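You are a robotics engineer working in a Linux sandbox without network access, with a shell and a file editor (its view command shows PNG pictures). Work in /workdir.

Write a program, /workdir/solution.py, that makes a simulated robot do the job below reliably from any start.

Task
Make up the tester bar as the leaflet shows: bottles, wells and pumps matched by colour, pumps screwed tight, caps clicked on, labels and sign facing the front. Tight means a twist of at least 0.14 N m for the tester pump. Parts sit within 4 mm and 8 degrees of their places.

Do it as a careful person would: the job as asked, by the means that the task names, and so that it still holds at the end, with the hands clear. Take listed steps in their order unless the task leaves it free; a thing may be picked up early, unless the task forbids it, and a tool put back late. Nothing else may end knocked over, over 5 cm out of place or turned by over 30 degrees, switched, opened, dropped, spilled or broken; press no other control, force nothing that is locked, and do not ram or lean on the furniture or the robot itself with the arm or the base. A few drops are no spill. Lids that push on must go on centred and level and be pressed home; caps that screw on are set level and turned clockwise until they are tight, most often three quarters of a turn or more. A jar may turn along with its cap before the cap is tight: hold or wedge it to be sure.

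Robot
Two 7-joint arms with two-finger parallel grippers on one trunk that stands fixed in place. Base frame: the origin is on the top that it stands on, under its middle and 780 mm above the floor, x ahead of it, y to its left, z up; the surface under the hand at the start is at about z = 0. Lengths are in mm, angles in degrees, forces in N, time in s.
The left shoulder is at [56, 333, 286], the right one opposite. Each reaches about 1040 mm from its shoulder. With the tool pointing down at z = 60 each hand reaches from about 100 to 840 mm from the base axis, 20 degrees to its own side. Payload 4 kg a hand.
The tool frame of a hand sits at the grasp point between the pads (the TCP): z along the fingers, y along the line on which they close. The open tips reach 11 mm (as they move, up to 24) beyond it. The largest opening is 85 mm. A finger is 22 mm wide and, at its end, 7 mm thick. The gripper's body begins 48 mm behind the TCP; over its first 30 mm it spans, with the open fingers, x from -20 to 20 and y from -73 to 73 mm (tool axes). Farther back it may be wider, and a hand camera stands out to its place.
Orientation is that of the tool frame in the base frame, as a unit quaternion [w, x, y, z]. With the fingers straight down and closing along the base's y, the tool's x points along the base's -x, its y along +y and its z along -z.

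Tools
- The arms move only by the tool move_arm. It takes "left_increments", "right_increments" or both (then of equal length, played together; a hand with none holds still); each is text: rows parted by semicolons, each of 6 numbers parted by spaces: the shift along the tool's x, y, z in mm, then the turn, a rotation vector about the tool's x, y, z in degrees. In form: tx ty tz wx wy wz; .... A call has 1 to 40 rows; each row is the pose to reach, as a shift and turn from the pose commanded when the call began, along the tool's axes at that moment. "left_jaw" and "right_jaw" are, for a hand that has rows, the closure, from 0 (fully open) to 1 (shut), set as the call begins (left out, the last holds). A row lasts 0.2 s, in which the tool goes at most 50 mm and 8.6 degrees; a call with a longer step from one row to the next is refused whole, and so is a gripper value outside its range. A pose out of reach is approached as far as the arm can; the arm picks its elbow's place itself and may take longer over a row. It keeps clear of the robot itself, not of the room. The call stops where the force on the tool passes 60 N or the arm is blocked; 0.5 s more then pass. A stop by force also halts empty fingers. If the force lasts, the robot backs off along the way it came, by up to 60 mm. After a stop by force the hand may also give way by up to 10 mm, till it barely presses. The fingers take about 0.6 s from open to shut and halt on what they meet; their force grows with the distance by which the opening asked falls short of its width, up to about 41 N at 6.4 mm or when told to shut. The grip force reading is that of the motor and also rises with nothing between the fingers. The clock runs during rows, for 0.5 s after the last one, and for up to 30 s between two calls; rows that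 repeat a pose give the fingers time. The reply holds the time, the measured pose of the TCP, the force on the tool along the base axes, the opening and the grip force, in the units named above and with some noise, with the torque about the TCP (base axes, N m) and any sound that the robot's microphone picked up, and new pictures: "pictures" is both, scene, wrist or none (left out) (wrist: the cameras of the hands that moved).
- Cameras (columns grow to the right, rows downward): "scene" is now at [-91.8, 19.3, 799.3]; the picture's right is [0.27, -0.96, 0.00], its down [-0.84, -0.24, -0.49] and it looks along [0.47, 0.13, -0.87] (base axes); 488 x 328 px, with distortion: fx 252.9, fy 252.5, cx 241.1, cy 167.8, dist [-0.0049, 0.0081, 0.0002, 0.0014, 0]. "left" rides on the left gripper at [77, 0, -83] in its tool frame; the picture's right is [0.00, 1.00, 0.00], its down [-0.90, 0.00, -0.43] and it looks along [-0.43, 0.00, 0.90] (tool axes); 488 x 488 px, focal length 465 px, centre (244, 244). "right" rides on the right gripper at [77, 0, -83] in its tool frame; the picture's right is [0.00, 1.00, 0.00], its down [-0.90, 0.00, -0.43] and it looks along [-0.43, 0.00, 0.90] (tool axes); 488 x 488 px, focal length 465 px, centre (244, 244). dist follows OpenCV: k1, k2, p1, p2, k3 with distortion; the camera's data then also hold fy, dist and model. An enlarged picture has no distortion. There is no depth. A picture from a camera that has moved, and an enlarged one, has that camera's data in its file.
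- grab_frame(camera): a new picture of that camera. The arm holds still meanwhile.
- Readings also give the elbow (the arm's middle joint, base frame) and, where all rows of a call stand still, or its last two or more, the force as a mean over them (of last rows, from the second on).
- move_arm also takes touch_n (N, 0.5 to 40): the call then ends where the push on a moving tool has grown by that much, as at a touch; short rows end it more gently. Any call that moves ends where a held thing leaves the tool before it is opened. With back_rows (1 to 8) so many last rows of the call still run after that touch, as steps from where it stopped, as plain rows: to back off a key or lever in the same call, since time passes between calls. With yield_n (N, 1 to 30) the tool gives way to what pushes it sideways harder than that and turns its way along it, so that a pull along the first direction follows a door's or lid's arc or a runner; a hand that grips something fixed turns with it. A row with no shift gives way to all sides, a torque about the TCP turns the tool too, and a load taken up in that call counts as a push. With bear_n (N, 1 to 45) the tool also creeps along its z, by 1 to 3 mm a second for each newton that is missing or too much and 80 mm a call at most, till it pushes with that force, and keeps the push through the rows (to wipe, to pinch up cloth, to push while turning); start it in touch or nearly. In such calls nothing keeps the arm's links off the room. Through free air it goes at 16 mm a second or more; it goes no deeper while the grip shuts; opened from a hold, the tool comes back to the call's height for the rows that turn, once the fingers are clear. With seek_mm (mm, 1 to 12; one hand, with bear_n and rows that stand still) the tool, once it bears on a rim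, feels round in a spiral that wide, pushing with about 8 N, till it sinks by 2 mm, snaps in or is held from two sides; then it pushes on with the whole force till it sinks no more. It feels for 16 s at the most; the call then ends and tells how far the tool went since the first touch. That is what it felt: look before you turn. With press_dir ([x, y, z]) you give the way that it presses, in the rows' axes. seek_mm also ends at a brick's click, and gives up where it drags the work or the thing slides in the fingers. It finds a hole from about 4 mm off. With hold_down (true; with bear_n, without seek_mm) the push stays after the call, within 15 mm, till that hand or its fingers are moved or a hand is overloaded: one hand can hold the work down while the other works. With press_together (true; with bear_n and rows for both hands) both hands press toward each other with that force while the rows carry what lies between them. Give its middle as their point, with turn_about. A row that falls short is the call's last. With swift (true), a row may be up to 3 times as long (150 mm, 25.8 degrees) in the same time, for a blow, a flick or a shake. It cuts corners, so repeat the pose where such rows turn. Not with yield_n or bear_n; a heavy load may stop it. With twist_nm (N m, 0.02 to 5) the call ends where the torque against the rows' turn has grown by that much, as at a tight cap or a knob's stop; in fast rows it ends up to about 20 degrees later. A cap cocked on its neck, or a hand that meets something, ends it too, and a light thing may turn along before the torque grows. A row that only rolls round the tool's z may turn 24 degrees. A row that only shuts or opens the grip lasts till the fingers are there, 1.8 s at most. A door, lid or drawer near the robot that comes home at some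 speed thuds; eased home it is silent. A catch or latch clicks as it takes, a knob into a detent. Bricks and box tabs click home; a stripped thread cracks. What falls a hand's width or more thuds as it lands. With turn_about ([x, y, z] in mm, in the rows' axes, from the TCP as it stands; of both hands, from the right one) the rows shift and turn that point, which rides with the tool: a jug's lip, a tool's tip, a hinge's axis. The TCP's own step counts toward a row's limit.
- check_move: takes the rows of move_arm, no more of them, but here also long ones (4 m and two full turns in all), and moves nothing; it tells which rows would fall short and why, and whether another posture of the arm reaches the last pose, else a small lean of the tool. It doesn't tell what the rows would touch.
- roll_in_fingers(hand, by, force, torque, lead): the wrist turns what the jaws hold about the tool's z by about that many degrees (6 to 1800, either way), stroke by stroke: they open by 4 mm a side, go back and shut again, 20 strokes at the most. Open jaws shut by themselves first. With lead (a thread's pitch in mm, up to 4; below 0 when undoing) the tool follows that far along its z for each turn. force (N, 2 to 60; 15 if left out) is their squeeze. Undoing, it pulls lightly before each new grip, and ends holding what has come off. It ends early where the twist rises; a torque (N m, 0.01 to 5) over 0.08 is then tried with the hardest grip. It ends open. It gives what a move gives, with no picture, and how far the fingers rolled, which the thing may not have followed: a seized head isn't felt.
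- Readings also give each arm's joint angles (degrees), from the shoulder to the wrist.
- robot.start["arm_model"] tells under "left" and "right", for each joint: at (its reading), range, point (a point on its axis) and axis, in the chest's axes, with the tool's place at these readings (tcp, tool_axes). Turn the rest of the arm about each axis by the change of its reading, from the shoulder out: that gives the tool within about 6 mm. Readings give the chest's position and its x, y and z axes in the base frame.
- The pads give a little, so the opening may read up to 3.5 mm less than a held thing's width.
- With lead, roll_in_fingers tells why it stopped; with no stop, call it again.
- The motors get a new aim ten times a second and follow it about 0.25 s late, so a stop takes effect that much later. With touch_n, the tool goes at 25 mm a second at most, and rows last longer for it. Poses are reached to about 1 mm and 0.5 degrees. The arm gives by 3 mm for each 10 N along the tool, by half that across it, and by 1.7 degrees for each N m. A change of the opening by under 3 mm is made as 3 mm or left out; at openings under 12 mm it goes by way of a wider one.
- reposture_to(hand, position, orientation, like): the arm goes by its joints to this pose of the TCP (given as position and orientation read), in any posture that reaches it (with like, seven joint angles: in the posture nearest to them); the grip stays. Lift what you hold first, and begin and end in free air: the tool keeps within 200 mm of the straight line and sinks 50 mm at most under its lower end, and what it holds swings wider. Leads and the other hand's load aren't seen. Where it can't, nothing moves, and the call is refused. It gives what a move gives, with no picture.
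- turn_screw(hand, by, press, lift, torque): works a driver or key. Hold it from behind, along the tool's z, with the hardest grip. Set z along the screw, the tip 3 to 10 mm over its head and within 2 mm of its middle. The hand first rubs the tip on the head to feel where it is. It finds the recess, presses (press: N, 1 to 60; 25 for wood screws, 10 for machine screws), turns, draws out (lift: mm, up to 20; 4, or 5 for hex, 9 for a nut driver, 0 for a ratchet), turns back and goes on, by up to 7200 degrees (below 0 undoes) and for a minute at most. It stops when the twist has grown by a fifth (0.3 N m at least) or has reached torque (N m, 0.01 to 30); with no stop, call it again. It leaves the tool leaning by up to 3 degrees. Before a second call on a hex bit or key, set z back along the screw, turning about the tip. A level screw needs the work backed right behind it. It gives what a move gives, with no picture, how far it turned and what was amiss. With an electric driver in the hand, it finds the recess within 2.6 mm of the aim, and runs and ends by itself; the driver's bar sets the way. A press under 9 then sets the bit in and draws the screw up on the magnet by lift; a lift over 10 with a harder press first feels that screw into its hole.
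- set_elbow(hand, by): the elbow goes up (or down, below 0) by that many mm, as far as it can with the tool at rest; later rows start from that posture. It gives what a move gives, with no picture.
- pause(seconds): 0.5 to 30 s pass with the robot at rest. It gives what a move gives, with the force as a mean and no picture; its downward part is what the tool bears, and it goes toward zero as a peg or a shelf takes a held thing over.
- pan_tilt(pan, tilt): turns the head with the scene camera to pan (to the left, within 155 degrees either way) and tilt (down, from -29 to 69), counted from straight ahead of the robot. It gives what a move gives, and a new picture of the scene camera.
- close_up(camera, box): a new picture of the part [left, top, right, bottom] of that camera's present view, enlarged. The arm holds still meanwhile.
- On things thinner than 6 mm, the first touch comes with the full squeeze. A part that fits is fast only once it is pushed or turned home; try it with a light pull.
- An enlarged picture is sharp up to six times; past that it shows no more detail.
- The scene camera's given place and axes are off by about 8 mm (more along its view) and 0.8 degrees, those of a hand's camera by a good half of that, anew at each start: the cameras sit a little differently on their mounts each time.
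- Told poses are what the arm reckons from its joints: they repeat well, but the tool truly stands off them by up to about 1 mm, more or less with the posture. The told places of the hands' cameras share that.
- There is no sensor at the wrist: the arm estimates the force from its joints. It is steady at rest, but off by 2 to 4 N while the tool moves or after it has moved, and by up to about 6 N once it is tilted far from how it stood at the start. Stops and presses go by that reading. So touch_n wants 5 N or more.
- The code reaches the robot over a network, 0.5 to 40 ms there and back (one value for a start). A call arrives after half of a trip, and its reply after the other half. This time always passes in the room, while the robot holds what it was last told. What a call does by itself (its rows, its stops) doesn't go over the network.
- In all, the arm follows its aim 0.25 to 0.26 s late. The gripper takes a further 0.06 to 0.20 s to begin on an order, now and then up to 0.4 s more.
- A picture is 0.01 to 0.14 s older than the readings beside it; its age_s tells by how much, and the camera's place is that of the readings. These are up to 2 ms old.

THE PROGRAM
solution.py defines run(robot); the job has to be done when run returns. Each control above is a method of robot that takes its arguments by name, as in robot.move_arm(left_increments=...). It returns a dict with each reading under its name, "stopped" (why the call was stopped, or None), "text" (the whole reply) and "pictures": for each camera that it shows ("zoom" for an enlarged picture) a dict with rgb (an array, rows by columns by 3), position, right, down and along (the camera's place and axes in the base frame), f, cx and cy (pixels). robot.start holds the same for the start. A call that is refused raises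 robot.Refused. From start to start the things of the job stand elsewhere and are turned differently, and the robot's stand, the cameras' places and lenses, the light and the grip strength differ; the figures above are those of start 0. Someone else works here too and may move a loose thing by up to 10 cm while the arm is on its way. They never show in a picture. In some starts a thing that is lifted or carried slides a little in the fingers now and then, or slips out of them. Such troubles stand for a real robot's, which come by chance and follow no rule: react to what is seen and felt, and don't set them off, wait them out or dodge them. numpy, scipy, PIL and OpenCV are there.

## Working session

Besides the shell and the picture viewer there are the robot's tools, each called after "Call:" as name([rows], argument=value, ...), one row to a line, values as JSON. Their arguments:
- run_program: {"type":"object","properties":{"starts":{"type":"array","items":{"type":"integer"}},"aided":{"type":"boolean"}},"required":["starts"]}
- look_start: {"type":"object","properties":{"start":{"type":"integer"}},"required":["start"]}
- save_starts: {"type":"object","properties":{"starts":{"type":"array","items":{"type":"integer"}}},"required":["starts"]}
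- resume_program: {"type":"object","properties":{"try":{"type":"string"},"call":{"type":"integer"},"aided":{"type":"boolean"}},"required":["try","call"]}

Start 0 reads:
clock: 0.0
left_position: [209.2, 646.1, 320.3]
left_orientation: [0.0, 0.0, 1.0, 0.0]
left_contact_force: [0.0, 0.0, 0.0]
left_wrist_torque: [0.0, 0.0, 0.0]
left_opening: 85.0
left_grip_force: 0.0
left_joint angles: [-49.9, 5.8, 16.9, 98.1, -1.7, 76.3, -112.9]
left_elbow: [84.0, 367.9, 704.2]
right_position: [375.7, -13.5, 336.2]
right_orientation: [0.001, 0.0, 1.0, 0.0]
right_contact_force: [0.0, 0.0, 0.0]
right_wrist_torque: [0.0, 0.0, 0.0]
right_opening: 85.0
right_grip_force: 0.1
right_joint angles: [45.3, 18.7, 0.5, 78.4, -0.1, 82.8, 135.2]
right_elbow: [159.1, -237.9, 683.9]
chest position: [-0.1, -0.1, 285.8]
chest axes: [[1.0, -0.0004, 0.0], [0.0004, 1.0, 0.0], [0.0, 0.0, 1.0]]
head pan, tilt: [15.8, 60.8]
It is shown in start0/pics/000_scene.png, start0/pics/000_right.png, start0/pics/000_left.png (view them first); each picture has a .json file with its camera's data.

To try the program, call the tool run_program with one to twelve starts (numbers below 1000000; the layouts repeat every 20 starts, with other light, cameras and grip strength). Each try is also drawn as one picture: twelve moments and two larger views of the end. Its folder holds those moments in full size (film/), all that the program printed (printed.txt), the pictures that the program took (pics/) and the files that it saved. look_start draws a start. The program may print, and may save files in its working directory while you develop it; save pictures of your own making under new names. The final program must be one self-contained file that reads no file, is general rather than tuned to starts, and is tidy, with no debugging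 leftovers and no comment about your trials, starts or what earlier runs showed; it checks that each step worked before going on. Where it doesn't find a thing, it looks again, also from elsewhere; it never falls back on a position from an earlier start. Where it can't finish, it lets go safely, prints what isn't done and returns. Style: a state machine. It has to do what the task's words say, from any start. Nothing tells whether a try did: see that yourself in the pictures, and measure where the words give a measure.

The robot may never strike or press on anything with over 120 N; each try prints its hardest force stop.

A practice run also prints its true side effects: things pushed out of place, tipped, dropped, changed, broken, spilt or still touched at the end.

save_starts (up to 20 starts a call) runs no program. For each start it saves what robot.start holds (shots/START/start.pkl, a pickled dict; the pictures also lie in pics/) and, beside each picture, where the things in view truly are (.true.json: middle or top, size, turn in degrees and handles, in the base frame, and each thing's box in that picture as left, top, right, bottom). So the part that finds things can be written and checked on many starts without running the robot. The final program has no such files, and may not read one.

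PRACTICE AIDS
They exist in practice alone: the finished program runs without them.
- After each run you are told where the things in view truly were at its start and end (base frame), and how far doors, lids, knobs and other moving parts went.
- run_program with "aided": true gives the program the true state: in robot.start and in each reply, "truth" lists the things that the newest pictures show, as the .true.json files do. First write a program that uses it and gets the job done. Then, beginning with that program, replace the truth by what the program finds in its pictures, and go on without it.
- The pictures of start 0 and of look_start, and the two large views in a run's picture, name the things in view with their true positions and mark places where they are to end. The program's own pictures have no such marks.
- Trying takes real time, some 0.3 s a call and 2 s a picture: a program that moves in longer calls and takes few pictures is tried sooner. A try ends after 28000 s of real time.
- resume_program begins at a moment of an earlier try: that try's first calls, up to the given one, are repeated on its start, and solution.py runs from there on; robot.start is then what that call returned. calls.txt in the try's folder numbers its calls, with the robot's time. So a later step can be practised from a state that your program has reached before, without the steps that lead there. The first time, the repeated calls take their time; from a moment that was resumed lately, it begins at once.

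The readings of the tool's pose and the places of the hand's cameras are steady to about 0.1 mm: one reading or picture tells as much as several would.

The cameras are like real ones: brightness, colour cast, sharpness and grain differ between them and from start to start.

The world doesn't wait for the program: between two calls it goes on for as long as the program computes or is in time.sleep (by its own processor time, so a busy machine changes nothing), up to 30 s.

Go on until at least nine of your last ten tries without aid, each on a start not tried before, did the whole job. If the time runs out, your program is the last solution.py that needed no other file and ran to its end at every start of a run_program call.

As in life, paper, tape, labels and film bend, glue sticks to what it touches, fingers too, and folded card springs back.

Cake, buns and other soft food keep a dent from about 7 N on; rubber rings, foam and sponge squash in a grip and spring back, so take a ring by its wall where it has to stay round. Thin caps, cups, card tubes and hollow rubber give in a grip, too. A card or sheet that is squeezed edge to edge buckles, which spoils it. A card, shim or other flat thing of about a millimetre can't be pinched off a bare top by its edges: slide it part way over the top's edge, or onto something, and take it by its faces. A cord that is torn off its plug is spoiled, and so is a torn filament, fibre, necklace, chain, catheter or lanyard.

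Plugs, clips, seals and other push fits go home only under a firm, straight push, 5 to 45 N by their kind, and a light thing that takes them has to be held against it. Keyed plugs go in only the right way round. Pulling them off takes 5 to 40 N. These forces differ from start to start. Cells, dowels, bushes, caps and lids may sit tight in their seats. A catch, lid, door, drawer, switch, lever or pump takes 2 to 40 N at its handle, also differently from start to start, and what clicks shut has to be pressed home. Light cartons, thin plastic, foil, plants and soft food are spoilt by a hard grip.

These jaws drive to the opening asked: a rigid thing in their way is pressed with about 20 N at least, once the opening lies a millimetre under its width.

```bash
cd /workdir; ls -laR . | head -50; cat start0/pics/*.json; nproc; python3 -V; python3 -c "import cv2, scipy, numpy; print(cv2.__version__, scipy.__version__, numpy.__version__)"
```

```text
.:
total 16
drwxr-xr-x  4 agent agent 4096 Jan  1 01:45 .
drwxr-xr-x 22 root  root  4096 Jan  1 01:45 ..
drwxr-xr-x  2 agent agent 4096 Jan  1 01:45 pics
drwxr-xr-x  3 agent agent 4096 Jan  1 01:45 start0

./pics:
total 8
drwxr-xr-x 2 agent agent 4096 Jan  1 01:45 .
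drwxr-xr-x 4 agent agent 4096 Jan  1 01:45 ..

./start0:
total 12
drwxr-xr-x 3 agent agent 4096 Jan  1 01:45 .
drwxr-xr-x 4 agent agent 4096 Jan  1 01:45 ..
drwxr-xr-x 2 agent agent 4096 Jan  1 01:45 pics

./start0/pics:
total 772
drwxr-xr-x 2 agent agent   4096 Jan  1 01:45 .
drwxr-xr-x 3 agent agent   4096 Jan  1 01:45 ..
-rw-r--r-- 1 agent agent    192 Jan  1  1970 000_left.json
-rw-r--r-- 1 agent agent 260183 Jan  1  1970 000_left.png
-rw-r--r-- 1 agent agent    187 Jan  1  1970 000_right.json
-rw-r--r-- 1 agent agent 270260 Jan  1  1970 000_right.png
-rw-r--r-- 1 agent agent    271 Jan  1  1970 000_scene.json
-rw-r--r-- 1 agent agent 235267 Jan  1  1970 000_scene.png
{"position": [132.4, 645.6, 403.1], "right": [0.0006, 1.0, 0.0001], "down": [0.9029, -0.0006, 0.4298], "along": [0.4298, -0.0002, -0.9029], "f": 464.8, "cx": 244.0, "cy": 244.0, "age_s": 0.04}{"position": [298.6, -13.6, 417.5], "right": [0.0, 1.0, 0.0002], "down": [0.902, -0.0001, 0.4317], "along": [0.4317, 0.0002, -0.902], "f": 464.8, "cx": 244.0, "cy": 244.0, "age_s": 0.015}{"position": [-91.8, 19.3, 799.3], "right": [0.2714, -0.9625, 0.0], "down": [-0.8401, -0.2369, -0.488], "along": [0.4697, 0.1324, -0.8728], "f": 252.9, "cx": 241.1, "cy": 167.8, "fy": 252.5, "dist": [-0.0049, 0.0081, 0.0002, 0.0014, 0], "model": "radial", "age_s": 0.037}2
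Python 3.13.15
4.12.0 1.16.1 2.3.5
```

View /workdir/start0/pics/000_scene.png

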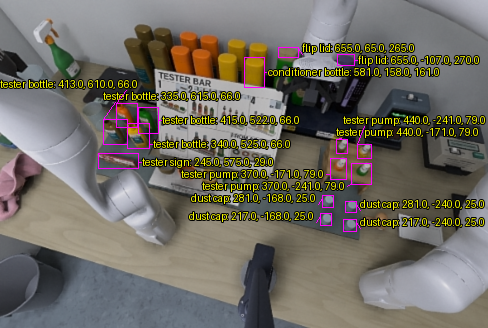

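View /workdir/start0/pics/000_right.png

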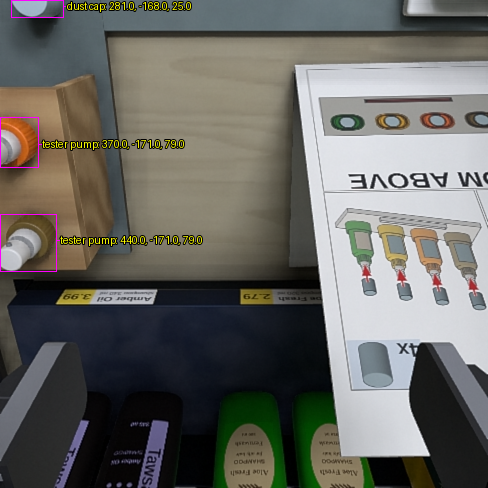

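View /workdir/start0/pics/000_left.png

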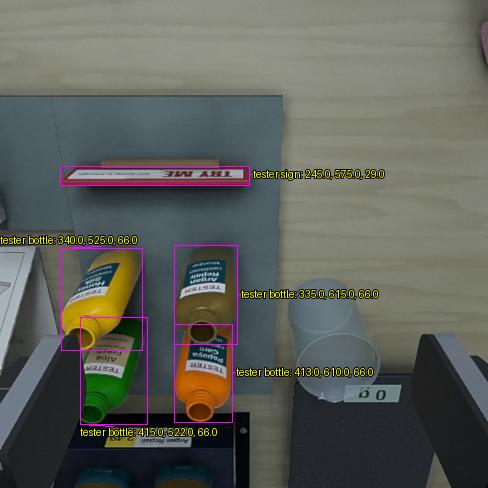

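Call:
save_starts(starts=[0,1,2,3,4,5,6,7,8,9,10,11,12,13,14,15,16,17,18,19])

```text
shots/0: start.pkl, pics/000_scene.true.json, pics/000_right.true.json, pics/000_left.true.json
shots/1: start.pkl, pics/000_scene.true.json, pics/000_right.true.json, pics/000_left.true.json
shots/2: start.pkl, pics/000_scene.true.json, pics/000_right.true.json, pics/000_left.true.json
shots/3: start.pkl, pics/000_scene.true.json, pics/000_right.true.json, pics/000_left.true.json
shots/4: start.pkl, pics/000_scene.true.json, pics/000_right.true.json, pics/000_left.true.json
shots/5: start.pkl, pics/000_scene.true.json, pics/000_right.true.json, pics/000_left.true.json
shots/6: start.pkl, pics/000_scene.true.json, pics/000_right.true.json, pics/000_left.true.json
shots/7: start.pkl, pics/000_scene.true.json, pics/000_right.true.json, pics/000_left.true.json
shots/8: start.pkl, pics/000_scene.true.json, pics/000_right.true.json, pics/000_left.true.json
shots/9: start.pkl, pics/000_scene.true.json, pics/000_right.true.json, pics/000_left.true.json
shots/10: start.pkl, pics/000_scene.true.json, pics/000_right.true.json, pics/000_left.true.json
shots/11: start.pkl, pics/000_scene.true.json, pics/000_right.true.json, pics/000_left.true.json
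shots/12: start.pkl, pics/000_scene.true.json, pics/000_right.true.json, pics/000_left.true.json
shots/13: start.pkl, pics/000_scene.true.json, pics/000_right.true.json, pics/000_left.true.json
shots/14: start.pkl, pics/000_scene.true.json, pics/000_right.true.json, pics/000_left.true.json
shots/15: start.pkl, pics/000_scene.true.json, pics/000_right.true.json, pics/000_left.true.json
shots/16: start.pkl, pics/000_scene.true.json, pics/000_right.true.json, pics/000_left.true.json
shots/17: start.pkl, pics/000_scene.true.json, pics/000_right.true.json, pics/000_left.true.json
shots/18: start.pkl, pics/000_scene.true.json, pics/000_right.true.json, pics/000_left.true.json
shots/19: start.pkl, pics/000_scene.true.json, pics/000_right.true.json, pics/000_left.true.json
```

Call:
look_start(start=1)

```text
clock: 0.0
left_position: [266.8, 758.2, 287.9]
left_orientation: [0.001, 0.0, 1.0, 0.0]
left_contact_force: [0.0, 0.0, 0.0]
left_wrist_torque: [0.0, 0.0, 0.0]
left_opening: 85.1
left_grip_force: 0.0
left_joint angles: [-47.8, 24.6, 25.9, 80.4, -10.8, 77.4, -106.1]
left_elbow: [175.0, 466.0, 667.0]
right_position: [375.6, -20.8, 346.2]
right_orientation: [0.0, 0.001, 1.0, -0.001]
right_contact_force: [0.0, 0.0, 0.0]
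right_wrist_torque: [0.0, 0.0, 0.0]
right_opening: 85.1
right_grip_force: 0.1
right_joint angles: [44.5, 17.9, 0.4, 77.7, -0.1, 84.5, 135.8]
right_elbow: [155.9, -243.0, 686.1]
chest position: [-0.1, 0.1, 285.9]
chest axes: [[1.0, -0.0004, 0.0], [0.0004, 1.0, 0.0], [0.0, 0.0, 1.0]]
head pan, tilt: [24.8, 63.1]
pictures: runs/002_start1/pics/000_scene.png, runs/002_start1/pics/000_right.png, runs/002_start1/pics/000_left.png
```

```bash
cd /workdir; ls shots/0 shots/0/pics; cat shots/0/pics/000_scene.true.json; echo; cat shots/0/pics/000_left.true.json; echo; python3 -c "
import pickle
d=pickle.load(open('shots/0/start.pkl','rb'))
for k,v in d.items():
    if k=='pictures':
        for c,p in v.items(): print(c,{a:(b if a!='rgb' else b.shape) for a,b in p.items()})
    else: print(k,v)
"
```

```text
shots/0:
pics
start.pkl

shots/0/pics:
000_left.json
000_left.png
000_left.true.json
000_right.json
000_right.png
000_right.true.json
000_scene.json
000_scene.png
000_scene.true.json
{"time_s": 0.0, "things": [{"name": "tester bottle", "centre": [335.0, 615.0, 66.0], "size": [48.0, 32.0, 116.0], "yaw": -82.0, "tilt": 0, "foot_top_z": [8.0, 124.0], "box": [103, 119, 127, 144]}, {"name": "tester bottle", "centre": [413.0, 610.0, 66.0], "size": [48.0, 32.0, 116.0], "yaw": -104.0, "tilt": 0, "foot_top_z": [8.0, 124.0], "box": [116, 103, 137, 127]}, {"name": "tester bottle", "centre": [340.0, 525.0, 66.0], "size": [48.0, 32.0, 116.0], "yaw": -70.0, "tilt": 0, "foot_top_z": [8.0, 124.0], "box": [127, 123, 149, 148]}, {"name": "tester bottle", "centre": [415.0, 522.0, 66.0], "size": [48.0, 32.0, 116.0], "yaw": -96.0, "tilt": 0, "foot_top_z": [8.0, 124.0], "box": [138, 107, 158, 133]}, {"name": "tester sign", "centre": [245.0, 575.0, 29.0], "size": [150.0, 4.0, 42.0], "yaw": -90.0,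 "tilt": 0, "foot_top_z": [8.0, 50.0], "box": [98, 153, 138, 168]}, {"name": "tester pump", "centre": [440.0, -171.0, 79.0], "size": [30.0, 30.0, 131.0], "yaw": -90.0, "tilt": 0, "foot_top_z": [13.0, 144.0], "box": [336, 139, 347, 153]}, {"name": "dust cap", "centre": [217.0, -168.0, 25.0], "size": [26.0, 26.0, 34.0], "yaw": 180.0, "tilt": 0, "foot_top_z": [8.0, 42.0], "box": [320, 213, 331, 225]}, {"name": "tester pump", "centre": [370.0, -171.0, 79.0], "size": [30.0, 30.0, 131.0], "yaw": -90.0, "tilt": 0, "foot_top_z": [13.0, 144.0], "box": [330, 158, 346, 179]}, {"name": "dust cap", "centre": [217.0, -240.0, 25.0], "size": [26.0, 26.0, 34.0], "yaw": 180.0, "tilt": 0, "foot_top_z": [8.0, 42.0], "box": [343, 219, 356, 231]}, {"name": "tester pump", "centre": [440.0, -241.0, 79.0], "size": [30.0, 30.0, 131.0], "yaw": -90.0, "tilt": 0, "foot_top_z": [13.0, 144.0], "box": [357, 144, 371, 158]}, {"name": "dust cap", "centre": [281.0, -168.0, 25.0], "size": [26.0, 26.0, 34.0], "yaw": 180.0, "tilt": 0, "foot_top_z": [8.0, 42.0], "box": [322, 195, 333, 207]}, {"name": "tester pump", "centre": [370.0, -241.0, 79.0], "size": [30.0, 30.0, 131.0], "yaw": -90.0, "tilt": 0, "foot_top_z": [13.0, 144.0], "box": [351, 163, 371, 184]}, {"name": "dust cap", "centre": [281.0, -240.0, 25.0], "size": [26.0, 26.0, 34.0], "yaw": 180.0, "tilt": 0, "foot_top_z": [8.0, 42.0], "box": [345, 201, 356, 212]}, {"name": "flip lid", "centre": [655.0, 65.0, 265.0], "handles": [[635.0, 65.0, 262.0]], "moves": "turns", "axis": [0.04, 1.0, 0.0], "pivot": [673.0, 64.0, 261.0], "now": -0.0, "shut_open": [0.0, 165.0], "box": [278, 47, 298, 57]}, {"name": "flip lid", "centre": [655.0, -107.0, 270.0], "handles": [[635.0, -107.0, 267.0]], "moves": "turns", "axis": [0.04, 1.0, 0.0], "pivot": [673.0, -108.0, 266.0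], "now": -0.0, "shut_open": [0.0, 165.0], "box": [337, 54, 354, 65]}, {"name": "conditioner bottle", "centre": [581.0, 158.0, 161.0], "size": [62.0, 44.0, 213.0], "yaw": -89.0, "tilt": 0, "foot_top_z": [55.0, 268.0], "box": [244, 57, 264, 87]}]}
{"time_s": 0.0, "things": [{"name": "tester bottle", "centre": [335.0, 615.0, 66.0], "size": [48.0, 32.0, 116.0], "yaw": -82.0, "tilt": 0, "foot_top_z": [8.0, 124.0], "box": [174, 245, 237, 344]}, {"name": "tester bottle", "centre": [413.0, 610.0, 66.0], "size": [48.0, 32.0, 116.0], "yaw": -104.0, "tilt": 0, "foot_top_z": [8.0, 124.0], "box": [174, 324, 232, 422]}, {"name": "tester bottle", "centre": [340.0, 525.0, 66.0], "size": [48.0, 32.0, 116.0], "yaw": -70.0, "tilt": 0, "foot_top_z": [8.0, 124.0], "box": [61, 248, 142, 350]}, {"name": "tester bottle", "centre": [415.0, 522.0, 66.0], "size": [48.0, 32.0, 116.0], "yaw": -96.0, "tilt": 0, "foot_top_z": [8.0, 124.0], "box": [80, 317, 147, 424]}, {"name": "tester sign", "centre": [245.0, 575.0, 29.0], "size": [150.0, 4.0, 42.0], "yaw": -90.0, "tilt": 0, "foot_top_z": [8.0, 50.0], "box": [60, 166, 249, 185]}, {"name": "tester pump", "centre": [440.0, -171.0, 79.0], "size": [30.0, 30.0, 131.0], "yaw": -90.0, "tilt": 0, "foot_top_z": [13.0, 144.0]}, {"name": "dust cap", "centre": [217.0, -168.0, 25.0], "size": [26.0, 26.0, 34.0], "yaw": 180.0, "tilt": 0, "foot_top_z": [8.0, 42.0]}, {"name": "tester pump", "centre": [370.0, -171.0, 79.0], "size": [30.0, 30.0, 131.0], "yaw": -90.0, "tilt": 0, "foot_top_z": [13.0, 144.0]}, {"name": "dust cap", "centre": [217.0, -240.0, 25.0], "size": [26.0, 26.0, 34.0], "yaw": 180.0, "tilt": 0, "foot_top_z": [8.0, 42.0]}, {"name": "tester pump", "centre": [440.0, -241.0, 79.0], "size": [30.0, 30.0, 131.0], "yaw": -90.0, "tilt": 0, "foot_top_z": [13.0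, 144.0]}, {"name": "dust cap", "centre": [281.0, -168.0, 25.0], "size": [26.0, 26.0, 34.0], "yaw": 180.0, "tilt": 0, "foot_top_z": [8.0, 42.0]}, {"name": "tester pump", "centre": [370.0, -241.0, 79.0], "size": [30.0, 30.0, 131.0], "yaw": -90.0, "tilt": 0, "foot_top_z": [13.0, 144.0]}, {"name": "dust cap", "centre": [281.0, -240.0, 25.0], "size": [26.0, 26.0, 34.0], "yaw": 180.0, "tilt": 0, "foot_top_z": [8.0, 42.0]}, {"name": "flip lid", "centre": [655.0, 65.0, 265.0], "handles": [[635.0, 65.0, 262.0]], "moves": "turns", "axis": [0.04, 1.0, 0.0], "pivot": [673.0, 64.0, 261.0], "now": -0.0, "shut_open": [0.0, 165.0]}, {"name": "flip lid", "centre": [655.0, -107.0, 270.0], "handles": [[635.0, -107.0, 267.0]], "moves": "turns", "axis": [0.04, 1.0, 0.0], "pivot": [673.0, -108.0, 266.0], "now": -0.0, "shut_open": [0.0, 165.0]}, {"name": "conditioner bottle", "centre": [581.0, 158.0, 161.0], "size": [62.0, 44.0, 213.0], "yaw": -89.0, "tilt": 0, "foot_top_z": [55.0, 268.0]}]}
stopped None
text clock: 0.0
left_position: [209.2, 646.1, 320.3]
left_orientation: [0.0, 0.0, 1.0, 0.0]
left_contact_force: [0.0, 0.0, 0.0]
left_wrist_torque: [0.0, 0.0, 0.0]
left_opening: 85.0
left_grip_force: 0.0
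left_joint angles: [-49.9, 5.8, 16.9, 98.1, -1.7, 76.3, -112.9]
left_elbow: [84.0, 367.9, 704.2]
right_position: [375.7, -13.5, 336.2]
right_orientation: [0.001, 0.0, 1.0, 0.0]
right_contact_force: [0.0, 0.0, 0.0]
right_wrist_torque: [0.0, 0.0, 0.0]
right_opening: 85.0
right_grip_force: 0.1
right_joint angles: [45.3, 18.7, 0.5, 78.4, -0.1, 82.8, 135.2]
right_elbow: [159.1, -237.9, 683.9]
chest position: [-0.1, -0.1, 285.8]
chest axes: [[1.0, -0.0004, 0.0], [0.0004, 1.0, 0.0], [0.0, 0.0, 1.0]]
head pan, tilt: [15.8, 60.8]
clock 0.0
left_position [209.2, 646.1, 320.3]
left_orientation [0.0, 0.0, 1.0, 0.0]
left_contact_force [0.0, 0.0, 0.0]
left_wrist_torque [0.0, 0.0, 0.0]
left_opening 85.0
left_grip_force 0.0
left_joint angles [-49.9, 5.8, 16.9, 98.1, -1.7, 76.3, -112.9]
left_elbow [84.0, 367.9, 704.2]
right_position [375.7, -13.5, 336.2]
right_orientation [0.001, 0.0, 1.0, 0.0]
right_contact_force [0.0, 0.0, 0.0]
right_wrist_torque [0.0, 0.0, 0.0]
right_opening 85.0
right_grip_force 0.1
right_joint angles [45.3, 18.7, 0.5, 78.4, -0.1, 82.8, 135.2]
right_elbow [159.1, -237.9, 683.9]
chest position [-0.1, -0.1, 285.8]
chest axes [[1.0, -0.0004, 0.0], [0.0004, 1.0, 0.0], [0.0, 0.0, 1.0]]
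head pan, tilt [15.8, 60.8]
scene {'position': array([-91.8,  19.3, 799.3]), 'right': array([ 0.2714, -0.9625,  0.    ]), 'down': array([-0.8401, -0.2369, -0.488 ]), 'along': array([ 0.4697,  0.1324, -0.8728]), 'f': 252.9, 'cx': 241.1, 'cy': 167.8, 'fy': 252.5, 'dist': array([-0.0049,  0.0081,  0.0002,  0.0014,  0.    ]), 'model': 'radial', 'age_s': 0.037, 'rgb': (328, 488, 3)}
right {'position': array([298.6, -13.6, 417.5]), 'right': array([0.e+00, 1.e+00, 2.e-04]), 'down': array([ 9.020e-01, -1.000e-04,  4.317e-01]), 'along': array([ 4.317e-01,  2.000e-04, -9.020e-01]), 'f': 464.8, 'cx': 244.0, 'cy': 244.0, 'age_s': 0.015, 'rgb': (488, 488, 3)}
left {'position': array([132.4, 645.6, 403.1]), 'right': array([6.e-04, 1.e+00, 1.e-04]), 'down': array([ 9.029e-01, -6.000e-04,  4.298e-01]), 'along': array([ 4.298e-01, -2.000e-04, -9.029e-01]), 'f': 464.8, 'cx': 244.0, 'cy': 244.0, 'age_s': 0.04, 'rgb': (488, 488, 3)}
arm_model {'left': {'at': [-49.88, 5.81, 16.93, 98.13, -1.73, 76.35, -112.86], 'range': [[-175.0, 175.0], [-126.0, 126.0], [-175.0, 175.0], [2.0, 145.0], [-175.0, 175.0], [-117.0, 117.0], [-175.0, 175.0]], 'point': [[60.0, 330.0, -128.3], [55.9, 333.5, 0.0], [64.7, 353.9, 209.3], [84.3, 367.6, 418.4], [168.8, 551.7, 369.0], [209.0, 646.5, 343.9], [209.1, 646.3, 176.5]], 'axis': [[0.0, 0.0, -1.0], [-0.7647, 0.6444, 0.0], [0.0652, 0.0774, 0.9949], [-0.9182, 0.3949, 0.0295], [0.3775, 0.8953, -0.2365], [-0.9214, 0.3885, 0.0001], [-0.0002, -0.0004, -1.0]], 'slides': [False, False, False, False, False, False, False], 'tcp': [209.1, 646.3, 34.4], 'tool_axes': [[-1.0, 0.0, 0.0002], [0.0, 1.0, -0.0004], [-0.0002, -0.0004, -1.0]]}, 'right': {'at': [45.3, 18.68, 0.51, 78.41, -0.07, 82.84, 135.25], 'range': [[-175.0, 175.0], [-126.0, 126.0], [-175.0, 175.0], [2.0, 145.0], [-175.0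, 175.0], [-117.0, 117.0], [-175.0, 175.0]], 'point': [[60.0, -330.0, -128.3], [63.8, -333.8, 0.0], [115.7, -290.4, 199.3], [158.6, -237.9, 398.6], [300.9, -87.7, 372.9], [375.4, -13.5, 359.8], [375.6, -13.4, 192.3]], 'axis': [[0.0, 0.0, 1.0], [-0.7108, 0.7034, 0.0], [-0.2253, -0.2277, -0.9473], [-0.7048, 0.7094, -0.0029], [-0.7042, -0.6992, 0.1235], [-0.7047, 0.7095, -0.0017], [-0.0021, 0.0004, 1.0]], 'slides': [False, False, False, False, False, False, False], 'tcp': [375.9, -13.5, 50.3], 'tool_axes': [[-1.0, -0.001, -0.0021], [-0.001, 1.0, -0.0004], [0.0021, -0.0004, -1.0]]}}
```

```bash
cd /workdir; python3 -c "
from PIL import Image
for k in range(2):
    W=Image.new('RGB',(488*3,328*4))
    for i in range(10):
        im=Image.open(f'shots/{k*10+i}/pics/000_scene.png')
        W.paste(im,((i%3)*488,(i//3)*328))
    W.save(f'pics/m{k}.png')
Image.open('shots/0/pics/000_scene.png').resize((1464,984),Image.LANCZOS).save('pics/s0.png')
"
```

```text
(no output)
```

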